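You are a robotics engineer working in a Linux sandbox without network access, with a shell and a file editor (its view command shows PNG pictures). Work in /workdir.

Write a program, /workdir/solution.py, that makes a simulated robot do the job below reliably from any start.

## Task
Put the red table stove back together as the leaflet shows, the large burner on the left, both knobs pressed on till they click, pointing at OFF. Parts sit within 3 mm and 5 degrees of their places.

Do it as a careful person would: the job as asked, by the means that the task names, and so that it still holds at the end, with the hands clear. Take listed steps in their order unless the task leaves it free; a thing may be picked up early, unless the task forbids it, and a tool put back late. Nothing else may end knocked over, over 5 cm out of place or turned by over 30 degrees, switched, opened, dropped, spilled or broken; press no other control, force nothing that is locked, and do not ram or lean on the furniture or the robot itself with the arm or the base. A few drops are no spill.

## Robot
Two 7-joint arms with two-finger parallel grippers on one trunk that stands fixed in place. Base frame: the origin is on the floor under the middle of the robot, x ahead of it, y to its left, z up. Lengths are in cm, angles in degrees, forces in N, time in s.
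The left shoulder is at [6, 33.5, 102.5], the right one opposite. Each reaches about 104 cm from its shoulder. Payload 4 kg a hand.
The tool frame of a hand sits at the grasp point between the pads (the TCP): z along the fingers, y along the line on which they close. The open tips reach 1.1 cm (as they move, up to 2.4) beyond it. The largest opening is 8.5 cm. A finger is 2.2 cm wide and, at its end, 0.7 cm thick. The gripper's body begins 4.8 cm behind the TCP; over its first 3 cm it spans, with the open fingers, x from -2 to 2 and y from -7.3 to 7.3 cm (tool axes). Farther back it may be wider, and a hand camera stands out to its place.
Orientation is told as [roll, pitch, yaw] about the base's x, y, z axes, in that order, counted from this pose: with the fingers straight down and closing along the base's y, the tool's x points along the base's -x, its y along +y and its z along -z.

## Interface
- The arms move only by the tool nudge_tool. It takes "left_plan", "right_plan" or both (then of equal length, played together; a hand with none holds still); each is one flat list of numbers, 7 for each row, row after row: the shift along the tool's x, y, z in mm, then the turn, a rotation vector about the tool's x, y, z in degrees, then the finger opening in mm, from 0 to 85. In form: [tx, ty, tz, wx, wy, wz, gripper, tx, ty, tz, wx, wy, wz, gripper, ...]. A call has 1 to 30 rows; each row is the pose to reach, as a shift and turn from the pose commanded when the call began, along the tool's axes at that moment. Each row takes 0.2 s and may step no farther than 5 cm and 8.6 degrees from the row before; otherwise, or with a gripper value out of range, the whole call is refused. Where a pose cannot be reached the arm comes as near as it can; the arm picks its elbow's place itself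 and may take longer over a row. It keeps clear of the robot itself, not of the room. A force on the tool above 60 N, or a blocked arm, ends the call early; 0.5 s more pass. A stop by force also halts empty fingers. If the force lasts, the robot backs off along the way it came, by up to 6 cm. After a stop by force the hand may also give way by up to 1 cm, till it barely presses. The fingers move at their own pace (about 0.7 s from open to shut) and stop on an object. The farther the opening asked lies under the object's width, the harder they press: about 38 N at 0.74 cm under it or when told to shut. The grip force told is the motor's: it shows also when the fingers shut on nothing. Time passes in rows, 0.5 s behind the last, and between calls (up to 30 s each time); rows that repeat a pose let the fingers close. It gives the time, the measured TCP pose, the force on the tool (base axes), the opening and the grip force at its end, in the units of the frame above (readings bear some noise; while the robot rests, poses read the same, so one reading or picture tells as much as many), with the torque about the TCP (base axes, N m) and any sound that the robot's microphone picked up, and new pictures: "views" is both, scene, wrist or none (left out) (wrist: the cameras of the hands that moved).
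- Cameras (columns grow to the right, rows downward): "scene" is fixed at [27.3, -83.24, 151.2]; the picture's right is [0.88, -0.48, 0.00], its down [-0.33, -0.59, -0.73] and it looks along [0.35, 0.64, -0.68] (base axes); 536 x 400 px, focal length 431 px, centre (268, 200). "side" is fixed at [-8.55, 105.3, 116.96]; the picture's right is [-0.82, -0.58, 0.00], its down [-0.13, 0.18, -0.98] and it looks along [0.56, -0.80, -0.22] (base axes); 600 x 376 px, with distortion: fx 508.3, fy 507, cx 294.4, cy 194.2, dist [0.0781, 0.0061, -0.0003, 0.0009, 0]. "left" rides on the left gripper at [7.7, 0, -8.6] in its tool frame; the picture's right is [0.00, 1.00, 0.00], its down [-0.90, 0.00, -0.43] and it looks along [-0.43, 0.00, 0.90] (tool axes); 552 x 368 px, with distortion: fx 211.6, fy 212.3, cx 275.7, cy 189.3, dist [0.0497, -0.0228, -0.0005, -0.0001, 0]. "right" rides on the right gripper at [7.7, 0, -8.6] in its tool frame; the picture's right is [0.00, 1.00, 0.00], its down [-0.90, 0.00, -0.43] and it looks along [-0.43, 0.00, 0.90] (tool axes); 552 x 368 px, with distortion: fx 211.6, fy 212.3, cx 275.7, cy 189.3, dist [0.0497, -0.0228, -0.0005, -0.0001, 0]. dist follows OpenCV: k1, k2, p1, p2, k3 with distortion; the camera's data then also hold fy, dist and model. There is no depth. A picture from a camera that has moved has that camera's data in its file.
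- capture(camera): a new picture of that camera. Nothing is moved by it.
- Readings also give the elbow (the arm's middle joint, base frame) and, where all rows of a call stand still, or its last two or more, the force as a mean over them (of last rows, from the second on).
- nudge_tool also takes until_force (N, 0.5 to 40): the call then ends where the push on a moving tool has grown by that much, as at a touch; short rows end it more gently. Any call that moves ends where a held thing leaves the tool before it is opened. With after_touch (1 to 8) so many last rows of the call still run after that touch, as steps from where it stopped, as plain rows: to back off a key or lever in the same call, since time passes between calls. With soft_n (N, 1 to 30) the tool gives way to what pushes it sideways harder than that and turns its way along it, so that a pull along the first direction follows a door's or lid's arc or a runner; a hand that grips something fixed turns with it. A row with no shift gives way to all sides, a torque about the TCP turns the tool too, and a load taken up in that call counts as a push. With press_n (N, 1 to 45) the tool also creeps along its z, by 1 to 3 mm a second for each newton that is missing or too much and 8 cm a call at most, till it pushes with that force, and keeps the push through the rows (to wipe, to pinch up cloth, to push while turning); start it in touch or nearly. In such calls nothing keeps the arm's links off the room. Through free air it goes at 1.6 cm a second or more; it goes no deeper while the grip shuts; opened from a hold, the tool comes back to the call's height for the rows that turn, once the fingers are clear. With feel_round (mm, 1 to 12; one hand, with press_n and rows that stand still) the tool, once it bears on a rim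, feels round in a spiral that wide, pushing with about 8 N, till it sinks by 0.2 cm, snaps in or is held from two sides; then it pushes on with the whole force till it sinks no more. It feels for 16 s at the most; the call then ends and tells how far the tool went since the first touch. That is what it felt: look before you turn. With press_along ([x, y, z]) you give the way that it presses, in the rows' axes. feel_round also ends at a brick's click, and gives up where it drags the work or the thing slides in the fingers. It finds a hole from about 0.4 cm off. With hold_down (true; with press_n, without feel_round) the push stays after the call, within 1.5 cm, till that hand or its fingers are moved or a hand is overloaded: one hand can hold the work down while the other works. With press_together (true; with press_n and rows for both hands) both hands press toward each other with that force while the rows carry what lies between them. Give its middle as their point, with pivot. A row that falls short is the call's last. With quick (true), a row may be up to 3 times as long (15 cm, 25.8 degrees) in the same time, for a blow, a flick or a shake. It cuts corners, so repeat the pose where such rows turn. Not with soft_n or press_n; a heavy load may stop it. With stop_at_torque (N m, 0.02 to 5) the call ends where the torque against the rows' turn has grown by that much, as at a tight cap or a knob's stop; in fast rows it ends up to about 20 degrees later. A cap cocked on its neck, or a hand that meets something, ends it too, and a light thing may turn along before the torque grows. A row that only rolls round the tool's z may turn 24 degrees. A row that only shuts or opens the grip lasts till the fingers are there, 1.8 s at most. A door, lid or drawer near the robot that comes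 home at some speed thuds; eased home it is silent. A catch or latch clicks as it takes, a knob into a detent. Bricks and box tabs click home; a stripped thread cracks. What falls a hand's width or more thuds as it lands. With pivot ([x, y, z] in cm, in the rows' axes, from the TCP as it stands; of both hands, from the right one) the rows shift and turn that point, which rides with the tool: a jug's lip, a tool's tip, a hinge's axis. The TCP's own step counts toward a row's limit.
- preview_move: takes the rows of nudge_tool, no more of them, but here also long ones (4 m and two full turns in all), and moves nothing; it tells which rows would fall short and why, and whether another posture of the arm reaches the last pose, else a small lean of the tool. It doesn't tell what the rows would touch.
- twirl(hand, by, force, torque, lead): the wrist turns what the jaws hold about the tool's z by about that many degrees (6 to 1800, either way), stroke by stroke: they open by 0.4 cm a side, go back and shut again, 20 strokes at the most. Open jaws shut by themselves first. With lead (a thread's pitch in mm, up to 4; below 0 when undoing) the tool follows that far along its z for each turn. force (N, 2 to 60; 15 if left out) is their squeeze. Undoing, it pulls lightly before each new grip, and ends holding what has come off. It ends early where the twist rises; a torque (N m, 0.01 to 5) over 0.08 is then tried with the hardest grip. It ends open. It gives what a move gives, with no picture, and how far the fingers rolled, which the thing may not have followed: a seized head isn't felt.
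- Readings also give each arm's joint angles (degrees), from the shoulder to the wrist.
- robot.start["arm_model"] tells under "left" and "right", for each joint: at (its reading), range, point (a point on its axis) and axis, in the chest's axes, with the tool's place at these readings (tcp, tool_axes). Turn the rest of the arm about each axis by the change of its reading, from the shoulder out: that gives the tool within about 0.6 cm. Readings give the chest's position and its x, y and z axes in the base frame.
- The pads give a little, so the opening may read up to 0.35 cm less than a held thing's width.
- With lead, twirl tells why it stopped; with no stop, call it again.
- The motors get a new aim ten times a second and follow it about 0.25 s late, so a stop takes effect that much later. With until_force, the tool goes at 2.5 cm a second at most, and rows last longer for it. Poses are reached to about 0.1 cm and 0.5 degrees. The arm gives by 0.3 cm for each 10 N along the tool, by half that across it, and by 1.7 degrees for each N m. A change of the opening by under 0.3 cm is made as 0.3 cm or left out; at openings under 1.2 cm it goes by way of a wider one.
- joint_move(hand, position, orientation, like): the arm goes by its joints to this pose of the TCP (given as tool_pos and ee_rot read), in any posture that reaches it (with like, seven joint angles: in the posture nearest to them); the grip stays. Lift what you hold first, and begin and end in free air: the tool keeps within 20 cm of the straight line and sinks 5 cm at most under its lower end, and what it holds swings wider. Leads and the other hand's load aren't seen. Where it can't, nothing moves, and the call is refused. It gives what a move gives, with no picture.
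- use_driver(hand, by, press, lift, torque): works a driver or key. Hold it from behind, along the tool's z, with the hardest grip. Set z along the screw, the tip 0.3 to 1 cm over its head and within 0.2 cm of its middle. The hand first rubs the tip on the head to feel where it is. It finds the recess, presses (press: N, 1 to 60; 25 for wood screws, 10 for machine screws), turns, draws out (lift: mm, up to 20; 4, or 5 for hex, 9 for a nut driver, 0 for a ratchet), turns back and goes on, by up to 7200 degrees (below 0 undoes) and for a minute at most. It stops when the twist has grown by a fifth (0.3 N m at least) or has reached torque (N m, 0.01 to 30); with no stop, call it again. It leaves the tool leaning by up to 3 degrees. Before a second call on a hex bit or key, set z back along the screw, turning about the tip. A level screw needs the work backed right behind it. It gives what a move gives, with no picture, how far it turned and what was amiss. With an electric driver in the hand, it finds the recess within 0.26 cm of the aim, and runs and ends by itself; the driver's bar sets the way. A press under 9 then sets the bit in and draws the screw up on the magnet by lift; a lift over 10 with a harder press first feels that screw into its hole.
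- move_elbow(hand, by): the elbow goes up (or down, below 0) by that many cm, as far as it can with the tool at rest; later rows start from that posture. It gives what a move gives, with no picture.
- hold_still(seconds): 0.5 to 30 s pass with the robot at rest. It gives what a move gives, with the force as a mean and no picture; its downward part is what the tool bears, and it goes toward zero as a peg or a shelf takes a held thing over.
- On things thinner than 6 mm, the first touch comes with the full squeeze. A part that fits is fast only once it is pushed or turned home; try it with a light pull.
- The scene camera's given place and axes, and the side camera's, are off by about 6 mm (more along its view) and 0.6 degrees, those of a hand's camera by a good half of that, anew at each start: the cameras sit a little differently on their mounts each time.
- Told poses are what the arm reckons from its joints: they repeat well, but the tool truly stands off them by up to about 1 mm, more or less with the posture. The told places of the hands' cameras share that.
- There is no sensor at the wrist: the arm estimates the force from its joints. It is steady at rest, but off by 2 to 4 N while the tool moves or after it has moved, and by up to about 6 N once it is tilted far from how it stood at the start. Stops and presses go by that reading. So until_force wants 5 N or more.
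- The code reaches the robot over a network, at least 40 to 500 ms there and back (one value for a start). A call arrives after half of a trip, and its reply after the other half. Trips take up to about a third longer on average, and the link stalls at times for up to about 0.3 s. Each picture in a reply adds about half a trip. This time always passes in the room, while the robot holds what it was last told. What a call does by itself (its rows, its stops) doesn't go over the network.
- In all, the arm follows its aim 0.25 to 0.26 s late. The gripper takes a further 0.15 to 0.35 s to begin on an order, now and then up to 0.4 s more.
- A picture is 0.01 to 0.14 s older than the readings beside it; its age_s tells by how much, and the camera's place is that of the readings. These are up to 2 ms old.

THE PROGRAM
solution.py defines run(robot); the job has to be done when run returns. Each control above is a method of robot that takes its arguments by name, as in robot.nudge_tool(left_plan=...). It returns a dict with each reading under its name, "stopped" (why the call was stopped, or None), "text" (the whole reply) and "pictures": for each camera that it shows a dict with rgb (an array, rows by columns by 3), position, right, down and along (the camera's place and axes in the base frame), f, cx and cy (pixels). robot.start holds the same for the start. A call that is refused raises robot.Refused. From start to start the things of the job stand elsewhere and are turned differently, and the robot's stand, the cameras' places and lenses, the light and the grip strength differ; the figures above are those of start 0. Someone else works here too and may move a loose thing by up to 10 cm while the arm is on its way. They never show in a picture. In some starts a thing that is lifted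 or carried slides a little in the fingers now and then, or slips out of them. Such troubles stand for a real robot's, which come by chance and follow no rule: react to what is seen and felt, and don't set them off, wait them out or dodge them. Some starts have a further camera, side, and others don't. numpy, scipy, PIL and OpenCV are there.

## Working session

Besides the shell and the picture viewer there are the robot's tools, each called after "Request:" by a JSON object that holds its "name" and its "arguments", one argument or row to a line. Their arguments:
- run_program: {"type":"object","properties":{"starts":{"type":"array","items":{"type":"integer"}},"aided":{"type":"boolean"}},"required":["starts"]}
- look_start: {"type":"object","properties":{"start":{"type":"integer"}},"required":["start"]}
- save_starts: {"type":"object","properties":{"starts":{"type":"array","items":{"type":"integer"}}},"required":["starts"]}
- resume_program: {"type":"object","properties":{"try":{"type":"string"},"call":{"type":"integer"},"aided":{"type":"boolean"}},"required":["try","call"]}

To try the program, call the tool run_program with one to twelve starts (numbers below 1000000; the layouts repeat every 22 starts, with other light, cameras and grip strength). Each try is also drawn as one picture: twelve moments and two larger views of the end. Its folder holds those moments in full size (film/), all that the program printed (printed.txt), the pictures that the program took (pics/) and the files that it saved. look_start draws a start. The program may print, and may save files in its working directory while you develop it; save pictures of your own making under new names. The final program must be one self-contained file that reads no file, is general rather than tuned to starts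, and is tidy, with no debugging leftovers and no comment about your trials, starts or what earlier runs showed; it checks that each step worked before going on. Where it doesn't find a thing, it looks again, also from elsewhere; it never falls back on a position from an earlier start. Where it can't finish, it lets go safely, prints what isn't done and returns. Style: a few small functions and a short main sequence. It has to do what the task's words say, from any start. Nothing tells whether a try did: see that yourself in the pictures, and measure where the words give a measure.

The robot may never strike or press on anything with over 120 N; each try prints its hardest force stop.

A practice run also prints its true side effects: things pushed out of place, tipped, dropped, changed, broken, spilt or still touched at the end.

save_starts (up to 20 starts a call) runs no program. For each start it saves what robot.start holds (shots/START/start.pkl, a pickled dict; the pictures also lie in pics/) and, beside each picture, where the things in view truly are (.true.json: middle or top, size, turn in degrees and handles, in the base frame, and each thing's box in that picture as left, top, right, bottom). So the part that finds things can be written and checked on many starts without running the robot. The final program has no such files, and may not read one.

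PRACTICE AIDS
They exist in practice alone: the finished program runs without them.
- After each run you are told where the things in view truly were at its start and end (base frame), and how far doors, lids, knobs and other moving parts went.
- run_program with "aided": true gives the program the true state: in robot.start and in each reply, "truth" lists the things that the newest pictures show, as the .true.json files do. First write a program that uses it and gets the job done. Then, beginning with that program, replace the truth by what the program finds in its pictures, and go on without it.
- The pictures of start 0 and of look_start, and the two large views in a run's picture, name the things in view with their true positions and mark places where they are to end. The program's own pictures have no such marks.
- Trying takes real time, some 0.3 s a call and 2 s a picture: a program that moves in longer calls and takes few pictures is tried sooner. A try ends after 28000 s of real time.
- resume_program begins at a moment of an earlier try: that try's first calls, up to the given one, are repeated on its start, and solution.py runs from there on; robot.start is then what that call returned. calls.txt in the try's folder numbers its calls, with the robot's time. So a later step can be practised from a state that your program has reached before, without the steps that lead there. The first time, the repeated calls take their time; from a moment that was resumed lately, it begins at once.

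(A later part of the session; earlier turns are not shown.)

```bash
cd /workdir; sed -n 420,850p core.py
```

```text
    def thin_edges(self):
        """Edge strength up to 1, as a complex number whose angle is twice the edge's."""
        slope = (cv2.Sobel(self.rgb, -1, 1, 0) + 1j * cv2.Sobel(self.rgb, -1, 0, 1)) / 8
        power = np.float32((np.abs(slope) ** 2).sum(-1))
        return (slope ** 2).sum(-1) / (cv2.dilate(power, np.ones((3, 3))) + 60)

    def colour_shares(self):
        red, green, blue = np.moveaxis(np.maximum(self.rgb, 0) + 4, -1, 0)
        grey = ramp(np.minimum(green, blue) / red, 0.66, 0.8)
        return np.dstack([grey * ramp(red, 60, 110), np.maximum(grey, ramp(red, 90, 60)) * ramp(red, 160, 90),
                          ramp((green - blue) / red, 0.28, 0.38),
                          ramp((red - green) / red, 0.25, 0.4) * ramp(blue / green, 0.84, 0.92), grey])

    def pixel(self, points):
        right, down, along = np.moveaxis(np.float32((points - self.eye) @ self.axes.T), -1, 0)
        x, y = right / np.maximum(along, 0.5), down / np.maximum(along, 0.5)
        k1, k2, p1, p2, k3 = np.float32(self.picture.get("dist", np.zeros(5)))
        square = np.minimum(x * x + y * y, 2.5)
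        gain = 1 + square * (k1 + square * (k2 + square * k3))
        u = self.picture["f"] * (x * gain + 2 * p1 * x * y + p2 * (square + 2 * x * x))
        v = self.picture.get("fy", self.picture["f"]) * (y * gain + 2 * p2 * x * y + p1 * (square + 2 * y * y))
        return np.stack([u + self.picture["cx"], v + self.picture["cy"]], -1)

    def index(self, points):
        pixel, (rows, columns) = np.int32(self.pixel(points) + 0.5), self.seen.shape
        return pixel[..., 1].clip(0, rows - 1), pixel[..., 0].clip(0, columns - 1)

    def trust(self, points):
        """Views from straight above count most."""
        slope = norm(points[:, :2] - self.eye[:2], axis=1) / (self.eye[2] - points[:, 2])
        return 1 / (1 + (2 * slope) ** 4)

    def outline(self, edges, poses):
        """Where a thing's edge points stand as seen from here, and their normals in the picture."""
        points, axis = apply(poses, edges[:, [0, 1, 4]]), poses[..., None, :3, 2]
        outward = edges[:, 2:4] @ np.swapaxes(poses[..., :3, :2], -1, -2)
        along = edges[:, 2:4] @ np.swapaxes(poses[..., :3, [1, 0]] * [1, -1], -1, -2)
        sight, flank = self.eye - poses[..., None, :3, 3], ~edges[:, 2:4].any(axis=1)
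        lower = (np.einsum("...i,...i", self.eye - points, outward) > 0) == ((sight * axis).sum(-1) > 0)
        points = points + (lower * (edges[:, 5] - edges[:, 4]))[..., None] * axis
        if flank.any():
            across = np.cross(axis, sight) / norm(np.cross(axis, sight), axis=-1, keepdims=True)
            points[..., flank, :] += edges[flank, :1] * (across - poses[..., None, :3, 0])
            along[..., flank, :] = axis
        normals = np.cross(points - self.eye, along) @ self.axes[:2].T
        return points, normals / np.hypot(normals[..., :1], normals[..., 1:])

    def shows(self, shape, points, poses):
        """Which points of a shape in these poses are in sight."""
        sight = self.eye - poses[..., :3, 3]
        facing = (sight * poses[..., :3, 2]).sum(-1) > 0.2 * norm(sight, axis=-1)
        return (self.seen[self.index(points)] > 0) & (facing | shape.all_round)[..., None]

    def colour_match(self, face, poses):
        index = self.index(apply(poses, face[:, :3]))
        seen = self.seen[index]
        return (self.colours[(*index, face[:, 3].astype(int))] * seen).sum(-1) / (seen.sum(-1) + 1)

    def edge_offsets(self, points, normals, reach):
        """How many pixels across each point the clearest edge within reach lies, and whether there is one."""
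        steps = np.arange(-reach - 1, reach + 1.01, 0.25)
        lines = np.float32(self.pixel(points)[:, None] + steps[:, None] * normals[:, None])
        colours = cv2.remap(self.rgb, lines[..., 0], lines[..., 1], cv2.INTER_CUBIC)
        contrast = norm(colours[:, 6:] - colours[:, :-6], axis=-1)
        peaks = contrast[:, 1:-1] * (contrast[:, 1:-1] >= np.maximum(contrast[:, 2:], contrast[:, :-2]))
        best = np.argmax(peaks / (1 + (steps[4:-4] / reach) ** 2), axis=1)
        return steps[best + 4], peaks[np.arange(len(points)), best] > 6


def colours_at(views, points):
    """The share of each colour at these points, over all views."""
    weights = [view.seen[view.index(points)] * view.trust(points) for view in views]
    total = sum(view.colours[view.index(points)] * weight[:, None] for view, weight in zip(views, weights))
    return total / (sum(weights)[:, None] + 1e-3)


def likeness(views, shape, poses):
    """How well the shape, in each of these poses, agrees with the pictures: 0 to 1."""
    if len(poses) > 5000:
        return np.concatenate([likeness(views, shape, half) for half in np.array_split(poses, 2)])
    total, weights = np.zeros(len(poses)), np.zeros(len(poses))
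    trusts = np.array([view.trust(poses[:, :3, 3]) for view in views])
    for view, trust in zip(views, trusts / trusts.max(axis=0)):
        near = trust > 0.1
        points, normals = view.outline(shape.rims, poses[near])
        seen = view.shows(shape, points, poses[near])
        agreement = (view.edges[view.index(points)] * (normals[..., 0] - 1j * normals[..., 1]) ** 2).real
        edge = (agreement * seen).sum(-1) / (seen.sum(-1) + 1)
        weight = ramp(seen.mean(-1), 0.2, 1) * trust[near]
        total[near] += weight * edge * (0.35 + 0.65 * view.colour_match(shape.face, poses[near]))
        weights[near] += weight
    return total / (weights + 0.03)


def best_yaw(views, shape, pose, span=180):
    """The pose turned about its axis, by span at most, till the shape's marks agree with the pictures."""
    if shape.marks is None:
        return pose
    turns = np.array(sorted(np.arange(-span, span + 1), key=abs))
    trials = pose @ motion(turns[:, None] * np.r_[0, 0, 0, UP])
    return trials[np.argmax(sum(view.colour_match(shape.marks, trials) for view in views))]


def fit(views, shape, pose, change, spread, pivot):
    """Pulls a pose onto the pictures' edges by a change in the pivot's frame, starting from the given change.
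    Gives the pose, the share of its outline that agrees with the pictures, and the change."""
    edges = np.r_[shape.rims, shape.spokes]
    for reach in (5, 4, 3, 3, 2, 2, 2, 2):
        trial, slopes, offsets, visible = pivot @ motion(change) @ inv(pivot) @ pose, [], [], 0
        for view in views:
            points, normals = view.outline(edges, trial)
            offset, clear = view.edge_offsets(points, normals, reach)
            seen = view.shows(shape, points, trial)
            by_shift = np.stack([((view.pixel(points + 0.01 * axis) - view.pixel(points)) * normals).sum(-1) / 0.01
                                 for axis in pivot[:3, :3].T], -1)
            by_turn = np.radians(np.cross(apply(inv(pivot), points) - change[:3], by_shift))
            slopes.append(np.c_[by_shift, by_turn][seen & clear] * spread)
            offsets.append(offset[seen & clear])
            visible += seen.sum()
        slopes, offsets = np.concatenate(slopes), np.concatenate(offsets)
        weighted = slopes.T * 0.3 / (1 + (2.5 * offsets / reach) ** 2)
        strayed = change / (spread + 1e-9)
        pull = 1 / (1 + strayed ** 2 / 4)
        step = np.linalg.solve(weighted @ slopes + np.diag(pull), weighted @ offsets - pull * strayed)
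        change = change + spread * step
    return trial, np.sum(np.abs(offsets) < 1.3) / max(visible, 0.3 * len(edges)), change


def fittest(score, draws, step, scales=(1, 0.5, 0.25), brood=25):
    """The best changes that can be bred from these, in finer and finer random steps; the very best first."""
    random = np.random.default_rng(0)
    best = draws[np.argsort(-score(draws))[:max(6, len(draws) // 100)]]
    for scale in scales:
        broods = best[:, None] + scale * step * random.normal(size=(len(best), brood, 6))
        broods[:, 0] = best
        best = broods[np.arange(len(best)), score(broods.reshape(-1, 6)).reshape(-1, brood).argmax(axis=1)]
    return best[np.argsort(-score(best))]


def locate(views, shape, guess, spread, pivot=None, span=20, colour=0.45, draws=2500):
    """The pose of the shape near the guess, or None where it is not to be seen. Spread tells how far it is
    expected to stray along and about the axes of the pivot, which is the guess itself unless given."""
    def changed(changes):
        return pivot @ motion(changes) @ inv(pivot) @ guess

    def unlikeliness(changes):
        return np.log1p((changes / (spread + 1e-9)) ** 2 / 4).sum(-1)

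    pivot, spread = guess if pivot is None else pivot, np.array(spread, float)
    starts = fittest(lambda changes: likeness(views, shape, changed(changes)) - 0.016 * unlikeliness(changes),
                     spread * np.random.default_rng(0).normal(size=(draws, 6)), 0.3 * spread)
    finds = []
    for start in [np.zeros(6), *starts[:6]]:
        turned = guess @ inv(changed(start)) @ best_yaw(views, shape, changed(start), span)
        pose, share, change = fit(views, shape, turned, start, spread, pivot)
        if share > 0.66 and all(max(view.colour_match(patches, pose) for view in views) >= colour
                                for patches in (shape.face, shape.marks) if patches is not None):
            finds.append((share - 0.04 * unlikeliness(change), pose))
    return max(finds, key=lambda find: find[0])[1] if finds else None


def evidence(views, shape, pose):
    """How many of the shape's edge points a picture bears out closely, on average, less a share of them all."""
    total = 0
    for view in views:
        points, normals = view.outline(np.r_[shape.rims, shape.spokes], pose)
        offsets, clear = view.edge_offsets(points, normals, 2)
        total += np.sum((clear * np.exp(-(offsets / 0.8) ** 2) - 0.3) * view.shows(shape, points, pose))
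    return total / len(views)


def lying(spread):
    """The spread of a thing that lies flat on a known surface."""
    return spread, spread, 0, 0, 0, 8


def locate_label(view, guess, depths=(1.2, 0.8, 0.6, 0.6)):
    """The middle of the white word OFF near the guessed pose, or None."""
    for depth in depths:
        points = apply(guess, grid(depth, 1.5, 0.03))
        pixels = np.float32(view.pixel(points))[None]
        green = cv2.remap(view.rgb[..., 1], pixels[..., 0], pixels[..., 1], cv2.INTER_LINEAR)[0]
        ground, peak = np.percentile(green, (20, 99))
        if peak - ground < 25:
            return None
        ink = np.maximum(green - ground - 0.3 * (peak - ground), 0)
        middle = ink @ points / ink.sum()
        guess = make_pose(middle, guess[:3, :3])
    spread = np.sqrt(ink @ ((points - middle) ** 2).sum(-1) / ink.sum())
    return middle if spread < 0.68 and view.seen[view.index(points)].all() else None


# ---------------------------------------------------------------- an arm

class Arm:
    def __init__(self, robot, side):
        self.robot, self.side, self.reading = robot, side, robot.start
        self.sign = 1 if side == "left" else -1
        self.shoulder = np.array([6, 33.5 * self.sign, 102.5])
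        self.opening, self.load = WIDE_OPEN, None
        self.mount, self.balance = np.zeros(6), np.ones(3)

    @property
    def pose(self):
        turn = Rotation.from_euler("xyz", self.reading[f"{self.side}_ee_rot"], degrees=True).as_matrix()
        return make_pose(self.reading[f"{self.side}_tool_pos"], turn * [-1, 1, -1])

    @property
    def stance(self):
        return stance_of(self.pose)

    @property
    def width(self):
        return self.reading[f"{self.side}_gripper_width"]

    def bearing(self, point):
        return np.degrees(np.arctan2(point[1] - self.shoulder[1], point[0] - self.shoulder[0]))

    def strain(self, stances):
        """By how much these stances would overstretch the arm, or bend its wrist too much or the wrong way."""
        heading, tilt, roll = stances[..., 3], np.radians(stances[..., 4:5]), np.radians(stances[..., 5:])
        downward = np.sin(roll) * toward(heading + 90) - np.cos(roll) * UP
        fingers = np.sin(tilt) * toward(heading) + np.cos(tilt) * downward
        wrist = stances[..., :3] - HAND * fingers - self.shoulder
        reach, out = norm(wrist, axis=-1), norm(wrist[..., :2], axis=-1)
        cosine = (FOREARM ** 2 + reach ** 2 - UPPER_ARM ** 2) / (2 * FOREARM * reach)
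        forearm = np.arctan2(out, -wrist[..., 2]) - np.arccos(np.clip(cosine, -1, 1))
        bend = np.degrees(forearm - np.arctan2((fingers * wrist)[..., :2].sum(-1) / out, -fingers[..., 2]))
        return np.max([0 * out, reach - 71, 33 - out, (8 - bend) / 3, (bend - 100) / 3], axis=0)

    def raise_elbow(self):
        """Brings the elbow back up where it has drifted to one side."""
        elbow = self.reading[f"{self.side}_elbow"] - self.shoulder
        wrist = apply(self.pose, -HAND * UP) - self.shoulder
        if abs(np.cross(wrist, elbow)[2]) > 11 * norm(wrist[:2]):
            with suppress(self.robot.Refused):
                self.reading = self.robot.move_elbow(hand=self.side, by=20)

    def unfold(self):
        """Brings the arm, elbow up, over its half of the table with the camera facing down."""
        for x, y, z in ((62, 36, 106), (62, 36, 99), (68, 30, 104), (58, 28, 112), (66, 40, 96)):
            with suppress(self.robot.Refused):
                self.reading = self.robot.joint_move(hand=self.side, position=[x, y * self.sign, z],
                                                     orientation=[0, CAMERA_PITCH, 180], like=ELBOW_UP)
                return self.check_load()
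        raise Setback("the arm found no way to unfold")

    def check_load(self):
        if self.load and ("left the tool" in (self.reading["stopped"] or "") or self.width < 0.15):
            self.unload()
            raise Setback("it slipped out of the fingers")

    def take(self, part, grip):
        """Notes that the part, where it is, is now in the hand."""
        self.load = Load(part, grip, inv(self.pose) @ part.pose, inv(self.pose) @ part.pose)

    def unload(self):
        """Notes that the held part has left the hand here."""
        self.load.part.pose, self.load = self.pose @ self.load.pose, None

    def command(self, stances, **options):
        """One call with a row for each stance. Tells whether a touch ended it."""
        changes = [change_of(inv(self.pose) @ hand_pose(stance)) for stance in stances]
        rows = [np.r_[10 * change[:3], change[3:], 10 * self.opening] for change in changes]
        try:
            self.reading = self.robot.nudge_tool(**{f"{self.side}_plan": np.concatenate(rows).tolist()}, **options)
        except self.robot.Refused as refusal:
            raise Setback(f"the move was refused ({refusal})") from refusal
        self.check_load()
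        stopped = self.reading["stopped"]
        if stopped and not options:
            raise Setback(stopped)
        if "out of reach" in self.reading["text"]:
            raise Setback("the hand does not get there")
        return bool(stopped)

    def follow(self, stances, pace=4.0, **options):
        """Goes through the stances at pace cm a row, easing in and out."""
        path = np.array([self.stance, *stances])
        steps = np.diff(path, axis=0)
        rows = np.maximum(norm(steps[:, :3], axis=1) / pace, norm(steps[:, 3:], axis=1) / min(7, 2.5 * pace))
        marks = np.r_[0, np.cumsum(rows + 1e-6)]
        calls = int(np.ceil(marks[-1] / 26))
        count = np.arange(int(np.ceil(marks[-1] / calls)) + 2)
        speeds = np.r_[np.minimum(np.minimum(count, count[::-1]) + 1, 3), 0]
        for call in range(calls):
            along = (call + np.cumsum(speeds) / speeds.sum()) * marks[-1] / calls
            if self.command(np.transpose([np.interp(along, marks, column) for column in path.T]), **options):
                return True
        return False

    def glide(self, pose):
        """Goes straight to that pose, turning the shortest way."""
        for legs_left in (4, 3, 2, 1):
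            change = change_of(inv(self.pose) @ pose) / legs_left
            self.command([stance_of(self.pose @ motion(share * change)) for share in np.linspace(0, 1, 8)])
            self.raise_elbow()

    def settle(self, stance):
        """Goes to a nearby stance, and takes out what error is left."""
        for _ in range(3):
            error = stance - self.stance
            if norm(error[:2]) > 0.06 or abs(error[2]) > 0.15 or norm(error[3:]) > 0.8:
                self.follow([stance], pace=1)

    def set_fingers(self, opening):
        self.opening = opening
        self.command([self.stance] * 3)

    def grip(self, grip):
        self.set_fingers(0)
        if not -0.3 < self.width - grip.width < 0.2:
            raise Setback("the fingers did not get it")

    def press_down(self, force, rows, **options):
        """Pushes straight down with that force. Tells whether a snap was heard."""
        self.command([self.stance] * rows, press_n=force, press_along=(-self.pose[2, :3]).tolist(), **options)
        return any(sound in self.reading["text"] for sound in ("snap", "click"))

    def view(self):
        picture = self.robot.capture(camera=self.side)["pictures"][self.side]
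        return View(picture, self.mount, self.balance,
                    [apply(self.pose, outline) for outline in hand_outlines(self.width)])

    def redrawn(self, view):
        return View(view.picture, self.mount, self.balance, view.hidden)


# ---------------------------------------------------------------- the table and the way over it

class Cell:
    """The two arms and what is known to stand on the table."""

    def __init__(self, robot, steps):
        self.arms, self.steps = [Arm(robot, "left"), Arm(robot, "right")], steps
        self.stove, self.leaflet = None, None
        self.loose, self.placed, self.aims = [], {}, {}
        self.surveys, self.attempts = 0, Counter()

    def steps_left(self):
        return [step for step in self.steps if step not in self.placed]

    def goal(self, step):
        """The pose that the step's part is to have."""
        return self.aims.get(step, self.stove @ upright(step.spot + step.kind.level * UP, step.yaw))

    def on_stove(self, points, pad=0.0):
        return (np.abs(apply(inv(self.stove), points)[..., :2]) < STOVE_HALF + pad).all(-1)

    def ground(self, points, pad=0.0):
        return self.stove[2, 3] - STOVE_HEIGHT * ~self.on_stove(points, pad)

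    def parts(self):
        """The parts that are not in a hand."""
        held = [arm.load.part for arm in self.arms if arm.load]
        return [part for part in [*self.loose, *self.placed.values()] if part not in held]

    def surface(self, points, pad, but=None, axis=None):
        """The height of the highest thing within pad of each point, but for that part and what stands on that axis."""
        height = self.ground(points, pad)
        columns = [(apply(self.stove, spot + SEAT_HEIGHT * UP), 2.2) for spot in BURNERS.values()]
        columns += [(apply(self.stove, spot + SPINDLE_HEIGHT * UP), 0.6) for spot in SPINDLES.values()]
        columns += [(np.r_[part.middle[:2], part.top], part.kind.radius + 2 * part.in_doubt)
                    for part in self.parts() if part is not but]
        for top, radius in columns:
            if axis is None or norm(top[:2] - axis[:2]) > 1:
                height = np.maximum(height, top[2] * (norm(points[..., :2] - top[:2], axis=-1) < radius + pad))
        if self.leaflet:
            front, right, left = self.leaflet
            x, y, _ = np.moveaxis(apply(inv(self.stove), points), -1, 0)
            face = self.stove[2, 3] - STOVE_HEIGHT + np.minimum(1.6 * (x - front + pad), 28)
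            height = np.maximum(height, face * (right - pad < y) * (y < left + pad))
        return height

    def park_stance(self, arm):
        middle = self.stove[1, 3]
        return np.array([56, np.clip(48 * arm.sign, middle - 46, middle + 46), 104, 10 * arm.sign, 20, 0])

    def other(self, arm):
        return self.arms[arm is self.arms[0]]

    def park(self, arm):
        if norm((arm.stance - self.park_stance(arm))[:3]) > 3:
            self.travel(arm, self.park_stance(arm))
            if arm.reading[f"{arm.side}_joint angles"][5] < 0:
                arm.unfold()

    def over_things(self, path, hull, pad, margin):
        """The least height at each stance of the path that keeps the hull clear."""
        points = np.array([apply(hand_pose(stance), hull) for stance in path])
        heights = path[:, 2] + (self.surface(points, pad) + margin - points[..., 2]).max(axis=1)
        padded = np.pad(heights, 1, mode="edge")
        return np.max([padded[:-2], heights, padded[2:]], axis=0)

    def travel(self, arm, stance):
        """Moves an empty hand, well over everything on the way, and bowing inward where its reach is short."""
        paths = []
        for bow in (0, 6, 12, 18):
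            path = np.linspace(arm.stance, stance, 40)
            path[:, :3] -= np.outer(bow * np.sin(np.linspace(0, np.pi, 40)), toward(arm.bearing(stance)))
            least = self.over_things(path, hand_hull(max(arm.opening, arm.width)), 3, 2.5)
            least = np.minimum(np.maximum.accumulate(least), np.maximum.accumulate(least[::-1])[::-1])
            path[:, 2] = np.maximum(path[:, 2], least)
            paths.append((bow + 10 * np.maximum(arm.strain(path) - 1.5, 0).sum(), path))
            if paths[0][0] == 0:
                break
        arm.follow([*min(paths, key=lambda option: option[0])[1], stance])
        arm.raise_elbow()

    def route(self, arm, end):
        """A way for the held part that passes over as few other things as it can."""
        start = arm.stance
        feet = [(hand_pose(stance) @ arm.load.pose)[:3, 3] for stance in (start, end)]
        best = None
        for via in [np.mean(feet, axis=0), *apply(self.stove, grid(12, 42, 3) + [-6, 0, 0])]:
            corners = np.array([feet[0], via, feet[1]])
            marks = np.r_[0, np.cumsum(norm(np.diff(corners[:, :2], axis=0), axis=1) + 1e-3)]
            track = np.transpose([np.interp(np.linspace(0, marks[-1], 50), marks, c) for c in corners.T])
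            path = np.linspace(start, end, 50)
            swing = (path[:, 3] - start[3])[:, None]
            lever = start[:3] - feet[0]
            path[:, :2] = (track + lever * np.cos(np.radians(swing))
                           + np.cross(UP, lever) * np.sin(np.radians(swing)))[:, :2]
            fall = self.surface(track, arm.load.part.kind.radius + 1.5) - self.ground(track)
            cost = marks[-1] * np.mean(1 + fall + 5 * arm.strain(path))
            if best is None or cost < best[0]:
                best = cost, path
        return best[1]

    def carry(self, arm, stance):
        """Takes the held part, low and slowly, to just over that stance."""
```

```bash
cd /workdir; sed -n 850,1230p core.py
```

```text
        """Takes the held part, low and slowly, to just over that stance."""
        disc = grid(1, 1, 1 / 3)
        kind = arm.load.part.kind
        underside = apply(arm.load.pose, np.r_[kind.radius * disc[norm(disc, axis=1) < 1.06], kind.hull()])
        path = self.route(arm, stance)
        path[:, 2] = self.over_things(path, np.r_[underside, hand_hull(arm.width)], 2,
                                      0.8 + 0.3 * kind.radius + arm.load.sag)
        arm.follow(path, pace=1.8)

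    def look(self, arm, point, distance, heading, tilt):
        """A view of the point from that far above, with the hand tilted about as asked."""
        def stance_at(tilt):
            slant = np.radians(max(0, tilt - 28))
            eye = point + distance * (np.cos(slant) * UP - np.sin(slant) * toward(heading))
            return np.r_[apply(hand_pose(np.r_[eye, heading, tilt, 0]), -CAMERA), heading, tilt, 0]

        stance = min((stance_at(other) for other in (tilt, *range(4, 66, 2))),
                     key=lambda stance: abs(stance[4] - tilt) + 100 * arm.strain(raised(stance, 1)))
        stance[2] = max(stance[2], self.over_things(stance[None], hand_hull(WIDE_OPEN), 1, 1.5)[0])
        self.park(self.other(arm))
        arm.opening = WIDE_OPEN
        self.travel(arm, stance)
        return arm.view()


# ---------------------------------------------------------------- finding the stove and the parts

def balance_colours(arm, view):
    """Scales the camera's colours so that the table's wood looks the same to both."""
    points = np.r_[view.eye[:2] + [6, 0], USUAL_TABLE_HEIGHT] + grid(14, 16, 0.5)
    index = view.index(points)
    colours = view.rgb[index][view.seen[index] > 0]
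    wooden = (colours[:, 1] > 0.65 * colours[:, 0]) & (colours[:, 2] < 0.9 * colours[:, 1])
    if wooden.mean() > 0.2:
        arm.balance = arm.balance * WOOD / np.median(colours[wooden], axis=0)


def red_slab(views):
    """The pose of the largest red top in the views, or None."""
    centre, half, step = np.array([75, 0, USUAL_TABLE_HEIGHT + STOVE_HEIGHT]), 60, 0.5
    red = colours_at(views, centre + grid(half, half, step))[:, RED].reshape(int(2 * half / step) + 1, -1)
    mask = cv2.morphologyEx(np.uint8(red > 0.4), cv2.MORPH_OPEN, np.ones((5, 5), np.uint8))
    outlines = cv2.findContours(mask, cv2.RETR_EXTERNAL, cv2.CHAIN_APPROX_SIMPLE)[0]
    outline = max(outlines, key=cv2.contourArea, default=None)
    if outline is None or cv2.contourArea(outline) * step ** 2 < 400:
        return None
    middle, _, angle = cv2.minAreaRect(outline)
    return upright(centre + np.r_[np.array(middle) * step - half, 0], wrap(angle, 90))


def find_stove(cell, views):
    """Finds the stove roughly by its colour, then by its two burner seats."""
    for arm in cell.arms * 2:
        cell.stove = red_slab(views)
        if cell.stove is None:
            arm.follow([np.array([60, 14 * arm.sign, 106, -15 * arm.sign, 30, 0])])
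            views.append(arm.view())
            arm.unfold()
            continue
        middle = apply(cell.stove, np.mean(list(BURNERS.values()), axis=0))
        views.append(cell.look(arm, middle, 28, 0, 25))
        seats = [locate(views[-1:], SEATS[size], cell.stove @ upright(spot), lying(2))
                 for size, spot in BURNERS.items()]
        if all(seat is not None for seat in seats):
            left, right = (seat[:3, 3] for seat in seats)
            if abs(norm(left - right) - norm(BURNERS["large"] - BURNERS["small"])) < 1.5:
                yaw = np.degrees(np.arctan2(right[0] - left[0], left[1] - right[1]))
                cell.stove = upright((left + right) / 2, yaw) @ upright([-BURNERS["large"][0], 0, 0])
                return
    raise GiveUp("the stove was not found")


def sightings(view, stove):
    """The seats and OFF labels in a view: their places in the stove's frame and where they seem to be."""
    for size, spot in BURNERS.items():
        seat = locate([view], SEATS[size], stove @ upright(spot), lying(0.9))
        if seat is not None and view.seen[view.index(apply(seat, SEATS[size].face[:, :3]))].all():
            yield spot + SEAT_HEIGHT * UP, seat[:3, 3] + SEAT_HEIGHT * UP
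    for spot in SPINDLES.values():
        label = locate_label(view, stove @ upright(spot + LABEL_FROM_SPINDLE))
        if label is not None:
            yield spot + LABEL_FROM_SPINDLE, label


def calibrate(cell, arm):
    """Works out how the hand's camera sits on its mount, and where the stove is, from views of the stove."""
    def direction(point, eye, axes):
        ray = axes @ (point - eye)
        return 220 * ray[:2] / ray[2]

    def misfit(x):
        stove = cell.stove @ upright(x[6:9], x[9])
        errors = [direction(apply(stove, spot), *remounted(*told, x[:6])) - seen for spot, told, seen in marks]
        return np.r_[np.ravel(errors), x[:6], 15 * (stove[2, 3] - STOVE_HEIGHT - USUAL_TABLE_HEIGHT)]

    marks = []
    looks = ((-1, -3, 20, 0, 35), (-1, 0, 25, -50, 25), (-4, 5, 15, 10, 36), (-2, 3, 18, 55, 20), (-4, 0, 16, 10, 12))
    for shift in (0, 3):
        for x, y, distance, swing, tilt in looks:
            point = apply(cell.stove, np.array([x - shift, y * arm.sign, 0]))
            view = cell.look(arm, point, distance + shift, arm.bearing(point) + swing * arm.sign, tilt)
            marks += [(spot, view.told, direction(place, view.eye, view.axes))
                      for spot, place in sightings(view, cell.stove)]
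        result = least_squares(misfit, np.zeros(10), loss="cauchy", f_scale=0.7)
        if np.sum(norm(result.fun[:-7].reshape(-1, 2), axis=1) < 1.5) >= 11:
            arm.mount, cell.stove = result.x[:6], cell.stove @ upright(result.x[6:9], result.x[9])
            return
    raise GiveUp(f"the {arm.side} hand's camera could not be calibrated")


def spot_parts(cell, views, kinds):
    """The loose parts that the views show, at most one for each of the kinds."""
    step, half = 0.3, (30, WORK_HALF_WIDTH + 2)
    feet = apply(cell.stove, grid(*half, step) + [3, 0, 0])
    feet[:, 2] = cell.ground(feet)
    covered = np.float32(colours_at(views, feet + UP)[:, :RED].sum(-1) > 0.35).reshape(-1, int(2 * half[0] / step) + 1)
    taken = [apply(cell.stove, spot) for spot in (*BURNERS.values(), *SPINDLES.values())]
    free = np.all([norm(feet[:, :2] - place[:2], axis=1) > 1.5 for place in taken], axis=0)
    candidates = []
    for kind in dict.fromkeys(kinds):
        stencil = np.zeros((41, 41), np.float32)
        stencil[tuple(np.int32(np.round(kind.shape.face[:, 1::-1] / step) + 20).T)] = 1
        places = feet[free & (cv2.filter2D(covered, -1, stencil / stencil.sum()).ravel() > 0.4)]
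        scores = likeness(views, Shape(kind.shape.rims[::2], kind.shape.face), upright(places))
        for _ in range(5 if len(places) else 0):
            around = places[scores.argmax()] + grid(step, step, step / 3)
            fine = likeness(views, kind.shape, upright(around))
            candidates.append((fine.max(), kind, around[fine.argmax()]))
            scores[norm(places - around[fine.argmax()], axis=1) < 3] = 0
    parts, kinds = [], list(kinds)
    for score, kind, foot in sorted(candidates, key=lambda candidate: -candidate[0]):
        apart = all(norm(foot - part.pose[:3, 3]) > 0.7 * max(kind.radius, part.kind.radius) + 1 for part in parts)
        if score > 0.2 and kind in kinds and apart:
            kinds.remove(kind)
            parts.append(Part(kind, best_yaw(views, kind.shape, upright(foot))))
    return parts


def spot_leaflet(cell, views):
    """The front, right and left edge of the leaflet's foot behind the stove, in the stove's frame."""
    points = grid(7, 31, 0.5) + [STOVE_HALF[0] + 9, 0, -STOVE_HEIGHT]
    places = apply(cell.stove, points)
    paper = colours_at(views, places)[:, PALE] > 0.6
    for part in cell.loose:
        paper &= norm(places - part.pose[:3, 3], axis=1) > part.kind.radius + 2
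    if paper.sum() < 100:
        return None
    front = np.percentile(points[paper, 0], 1)
    foot = points[paper & (points[:, 0] < front + 4), 1]
    return front, foot.min(), foot.max()


def merged(known, spotted, kinds):
    """The spotted parts, in doubt where they have moved, and the known ones that were not spotted, in doubt too."""
    parts, rest = [], sorted(known, key=lambda part: not part.in_doubt)
    for part in spotted:
        same = [old for old in rest if old.kind.name == part.kind.name and norm(old.middle - part.middle) < 1]
        parts.append(same[0] if same else Part(part.kind, part.pose, in_doubt=bool(known)))
        rest = [old for old in rest if old is not parts[-1]]
    for old in rest:
        if sum(part.kind.name == old.kind.name for part in parts) < sum(kind.name == old.kind.name for kind in kinds):
            parts.append(Part(old.kind, old.pose, in_doubt=True))
    return parts


def survey(cell):
    """Looks over the whole table, each time from other places, for the parts that are still to be put on."""
    views, shift = [], (0, 5, -4)[cell.surveys % 3]
    cell.surveys += 1
    for arm in cell.arms:
        for x, y, height, heading, tilt in ((-17, -6, 30, -25, 18), (-17, 16, 32, -10, 15),
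                                            (3, 38, 37, 0, 28), (-11, 42, 36, 0, 15)):
            point = apply(cell.stove, np.array([x + shift / 2, (y - shift) * arm.sign, -STOVE_HEIGHT]))
            views.append(cell.look(arm, point, height, heading * arm.sign, tilt))
    kinds = [step.kind for step in cell.steps_left()]
    cell.loose = merged(cell.loose, spot_parts(cell, views, kinds), kinds)
    cell.leaflet = cell.leaflet or spot_leaflet(cell, views)


# ---------------------------------------------------------------- choosing a grasp

@dataclass
class Plan:
    cost: float
    arm: Arm
    grip: Grip
    tilt: float
    pick_heading: float
    place_heading: float
    goal: np.ndarray


AWKWARD, IMPOSSIBLE = 100, 5000


def awkwardness(cell, arm, part, pose, stances, opening):
    """A cost for holding the part near that pose in each stance: reach, twist and nearness to other things."""
    points = np.array([apply(hand_pose(stance), hand_hull(opening)) for stance in stances])
    twist, roll = np.abs(wrap(stances[:, 3] - arm.bearing(pose[:3, 3]))), np.abs(stances[:, 5])
    crowded = (stances[:, 1] - cell.park_stance(cell.other(arm))[1]) * arm.sign < 22
    astray = (np.abs(apply(inv(cell.stove), points)[..., 1]) > WORK_HALF_WIDTH).any(axis=1)
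    strain = np.maximum(arm.strain(stances), arm.strain(raised(stances, 7)))
    sunk = (cell.ground(points) - points[..., 2]).max(axis=1)
    contorted = (twist > 125) | (roll > 55) | (np.abs(stances[:, 4] - 15) > 56)
    cost = (0.1 * twist + 0.5 * np.maximum(roll - 20, 0) + 60 * astray + 100 * np.maximum(sunk - 0.15, 0)
            + 100 * strain + IMPOSSIBLE * (contorted | crowded | (strain > 0)))
    for pad, penalty in ((0.2, 150), (0.6, 25), (1.3, 8)):
        tops = cell.surface(points, pad, but=part, axis=pose[:3, 3])
        depth = ((tops > apply(pose, part.kind.hull())[:, 2].min() + 0.4) * (tops + pad - points[..., 2])).max(axis=1)
        cost += penalty * (depth > 0) * (1 + depth / 3)
    return cost


def choose_plan(cell, part, grips, goals, tilts=range(10, 56, 5)):
    """The easiest way to take the part to one of the goals, if possible one that has not been tried."""
    def costs_at(pose):
        headings = wrap(yaw_of(pose) + np.arange(0, 360, grip.step))
        stances = np.array([grip.stance(pose, heading, tilt) for heading in headings])
        return headings, awkwardness(cell, arm, part, pose, stances, grip.opening)

    plans = []
    for arm, grip, tilt in product(cell.arms, grips, tilts):
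        picks, pick_costs = costs_at(part.pose)
        pick_costs += 7 * sum(np.abs(wrap(picks - old.pick_heading)) < 25 for old in part.tried if old.arm is arm)
        for goal in goals:
            places, place_costs = costs_at(goal)
            swing = places - picks[:, None]
            costs = (pick_costs[:, None] + place_costs + 0.02 * np.abs(swing)
                     + 0.3 * np.abs(wrap(yaw_of(part.pose) + swing - yaw_of(goal), part.kind.period)))
            pick, place = np.unravel_index(costs.argmin(), costs.shape)
            plans.append(Plan(costs.min() + 0.5 * abs(tilt - 15), arm, grip, tilt, picks[pick], places[place], goal))
    return min(plans, key=lambda plan: plan.cost)


def handy_spots(cell, part, near):
    """A few free places for the part on the table, close to the robot and to that point."""
    places = grid(12, 45, 3) + [TABLE_FRONT + 19.5, 0, -STOVE_HEIGHT]
    feet = apply(cell.stove, places[places[:, 0] > TABLE_FRONT + part.kind.radius])
    free = feet[cell.surface(feet, part.kind.radius + 2.5, but=part) <= feet[:, 2] + 0.1]
    return sorted(free, key=lambda foot: norm((foot - near)[:2]) + 1.5 * foot[0])[:3]


# ---------------------------------------------------------------- handling a part

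def look_closely(cell, plan, pose, heading, height, aside=0):
    point = pose[:3, 3] + height * UP + aside * toward(heading + 90)
    return cell.look(plan.arm, point, 15.5, heading, plan.tilt)


def centred(cell, step, axis):
    """The axis drawn a little toward those aimed at lower down, so that the play does not add up along a stack."""
    lower = [aim[:2, 3] for other, aim in cell.aims.items() if other.spot is step.spot and other is not step]
    if step.landmark is None or not lower:
        return axis
    return axis + np.clip((np.mean(lower, axis=0) - axis) / 2, -0.06, 0.06)


def aim_at(cell, plan, step):
    """Measures the step's goal from where the hand will put the part."""
    for aside in (0, 3, -3):
        if step.landmark is None:
            view = look_closely(cell, plan, plan.goal, plan.place_heading, 0, aside)
            label = locate_label(view, cell.stove @ upright(step.spot + LABEL_FROM_SPINDLE), (0.65, 0.6, 0.6))
            axis = None if label is None else label - cell.stove[:3, :3] @ LABEL_FROM_SPINDLE
        else:
            guess = cell.stove @ upright(step.spot + step.landmark_level * UP)
            view = look_closely(cell, plan, guess, plan.place_heading, step.landmark.face[0, 2], aside)
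            found = locate([view], step.landmark, guess, lying(0.3), colour=0)
            axis = None if found is None else found[:3, 3]
        if axis is not None:
            cell.aims[step] = make_pose(np.r_[centred(cell, step, axis[:2]), plan.goal[2, 3]], plan.goal[:3, :3])
            return
    raise Setback("its place is not as it should be")


def measure_load(arm):
    """Measures anew how the held part sits in the fingers. Gives how far it has shifted."""
    load, view = arm.load, arm.view()
    pinch = hand_pose(arm.stance * [1, 1, 1, 1, 0, 1])
    pinch[:3, 3] = apply(arm.pose, np.array([0.4, 0, fingertip(arm.width) - 0.4]))
    for play in np.outer((1, 3), load.grip.play):
        pose = locate([view], load.part.kind.shape, arm.pose @ load.gripped, play, pinch, span=0, colour=0)
        if pose is not None:
            before, load.pose = load.pose, inv(arm.pose) @ pose
            return norm((load.pose - before)[:3, 3])
    if load.grip.back or load.grip.side:
        load.sag = 1.2 * load.part.kind.radius
        raise Setback("it has swung round in the fingers")
    return 0


def clear_of(stance, distance):
    """The stance drawn back, up and along the roll of the fingers."""
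    return stance + np.r_[-distance * hand_pose(stance * [1, 1, 1, 1, 0, 1])[:3, 2], 0, 0, 0]


def measure_part(cell, plan, part):
    """Measures a lying part from where the hand will grip it. Gives the heading to grip it by."""
    view = look_closely(cell, plan, part.pose, plan.pick_heading, part.kind.height)
    pose = locate([view], part.kind.shape, part.pose, lying(0.5), span=180 if part.kind is KNOB else 20, colour=0)
    turn = 180 if pose is None else wrap(yaw_of(pose) - yaw_of(part.pose))
    if abs(turn) > 25:
        raise Setback("it is not where it was")
    part.pose = pose
    return plan.pick_heading + turn


def pick_up(cell, plan, part):
    """Grips and lifts the part."""
    arm, grip = plan.arm, plan.grip
    part.tried.append(plan)
    heading = measure_part(cell, plan, part) if lean_of(part.pose) < STEEP else plan.pick_heading
    grasp = grip.stance(part.pose, heading, plan.tilt)
    approach = clear_of(grasp, 2.5 if plan.cost < AWKWARD else 7)
    cell.park(cell.other(arm))
    arm.opening = grip.opening
    cell.travel(arm, approach)
    arm.settle(approach)
    arm.follow([grasp], pace=0.5, until_force=10)
    if arm.stance[2] > grasp[2] + 0.3:
        raise Setback("the fingers met something")
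    arm.grip(grip)
    arm.take(part, grip)
    arm.follow([raised(arm.stance, 1.2)], pace=0.5)
    if -50 < plan.tilt < 70:
        measure_load(arm)


def let_go(arm):
    grip = arm.load.grip
    arm.unload()
    arm.set_fingers(grip.opening - 0.2 * (grip.width > 1))
    arm.follow([clear_of(arm.stance, 2.5)], pace=1)


def set_down(cell, arm, pose):
    """Puts the held part down on the table in that pose. One that hangs is drawn backward till it lies flat."""
    part, stance = arm.load.part, stance_of(pose @ inv(arm.load.pose))
    outward = (pose[:3, 3] - stance[:3]) * [1, 1, 0] / part.kind.radius
    cell.carry(arm, stance + np.r_[arm.load.sag * outward, 0, 0, 0])
    arm.follow([raised(stance, -0.1 - lean_of(pose) / 50)], pace=0.3, until_force=7)
    let_go(arm)
    part.pose = pose


def put_aside(cell, arm):
    """Sets the held part down on a free spot, as upright as the arm can hold it there. One that will
    tip back is laid so that the next grip can turn it farther."""
    load, level, options = arm.load, stance_of(inv(arm.load.pose)), []
    solid, way = np.r_[apply(load.pose, load.part.kind.hull()), hand_hull(arm.width)], np.sign(level[4])
    for spot, lean in product(handy_spots(cell, load.part, arm.stance[:3]), range(0, 121, 6)):
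        stances = np.array([(0, 0, 0, heading, level[4] - way * lean, level[5]) for heading in range(-120, 121, 20)])
        for stance in stances:
            hand = hand_pose(stance)
            stance[:3] = spot - np.r_[(hand @ load.pose)[:2, 3], apply(hand, solid)[:, 2].min()]
        costs = (lean + 10 * arm.strain(np.linspace(arm.stance, stances, 8)).max(axis=0)
                 + awkwardness(cell, arm, load.part, upright(spot), stances, load.grip.opening))
        if lean > TIPPING:
            next_grips = stances * [1, 1, 1, 1, 0, 1] + [0, 0, 1, 0, 15 - 40 * way, 0]
            costs += AWKWARD + awkwardness(cell, arm, load.part, upright(spot), next_grips, load.grip.opening) / 50
        options += zip(costs, stances)
    if not options:
        raise Setback("there is no room to put it down")
    set_down(cell, arm, hand_pose(min(options, key=lambda option: option[0])[1]) @ load.pose)


def sideways(arm, camera_angle, origin):
    """A frame whose z points to the arm's side and whose x is turned that far from upward to forward."""
    x, z = toward(90 - camera_angle)[[0, 2, 1]], toward(90 * arm.sign)
    return make_pose(origin, np.c_[x, np.cross(z, x), z])


def exchange(giver, taker):
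    """The hands meet, fingers crossed, and the part changes hands."""
    part, outward = giver.load.part, toward(90 * taker.sign)
    grip = part.kind.other_side.grips[0]
    offer = sideways(giver, 125, MEETING) @ hand_pose(stance_for(giver.load, np.eye(4), 0))
    grasp = sideways(taker, 35, MEETING - (part.kind.height + 0.3) * outward) @ hand_pose(grip.stance(np.eye(4), 0, 10))
    taker.opening = grip.opening
    taker.glide(upright(12 * outward) @ grasp)
    giver.glide(upright(-12 * outward) @ offer)
```

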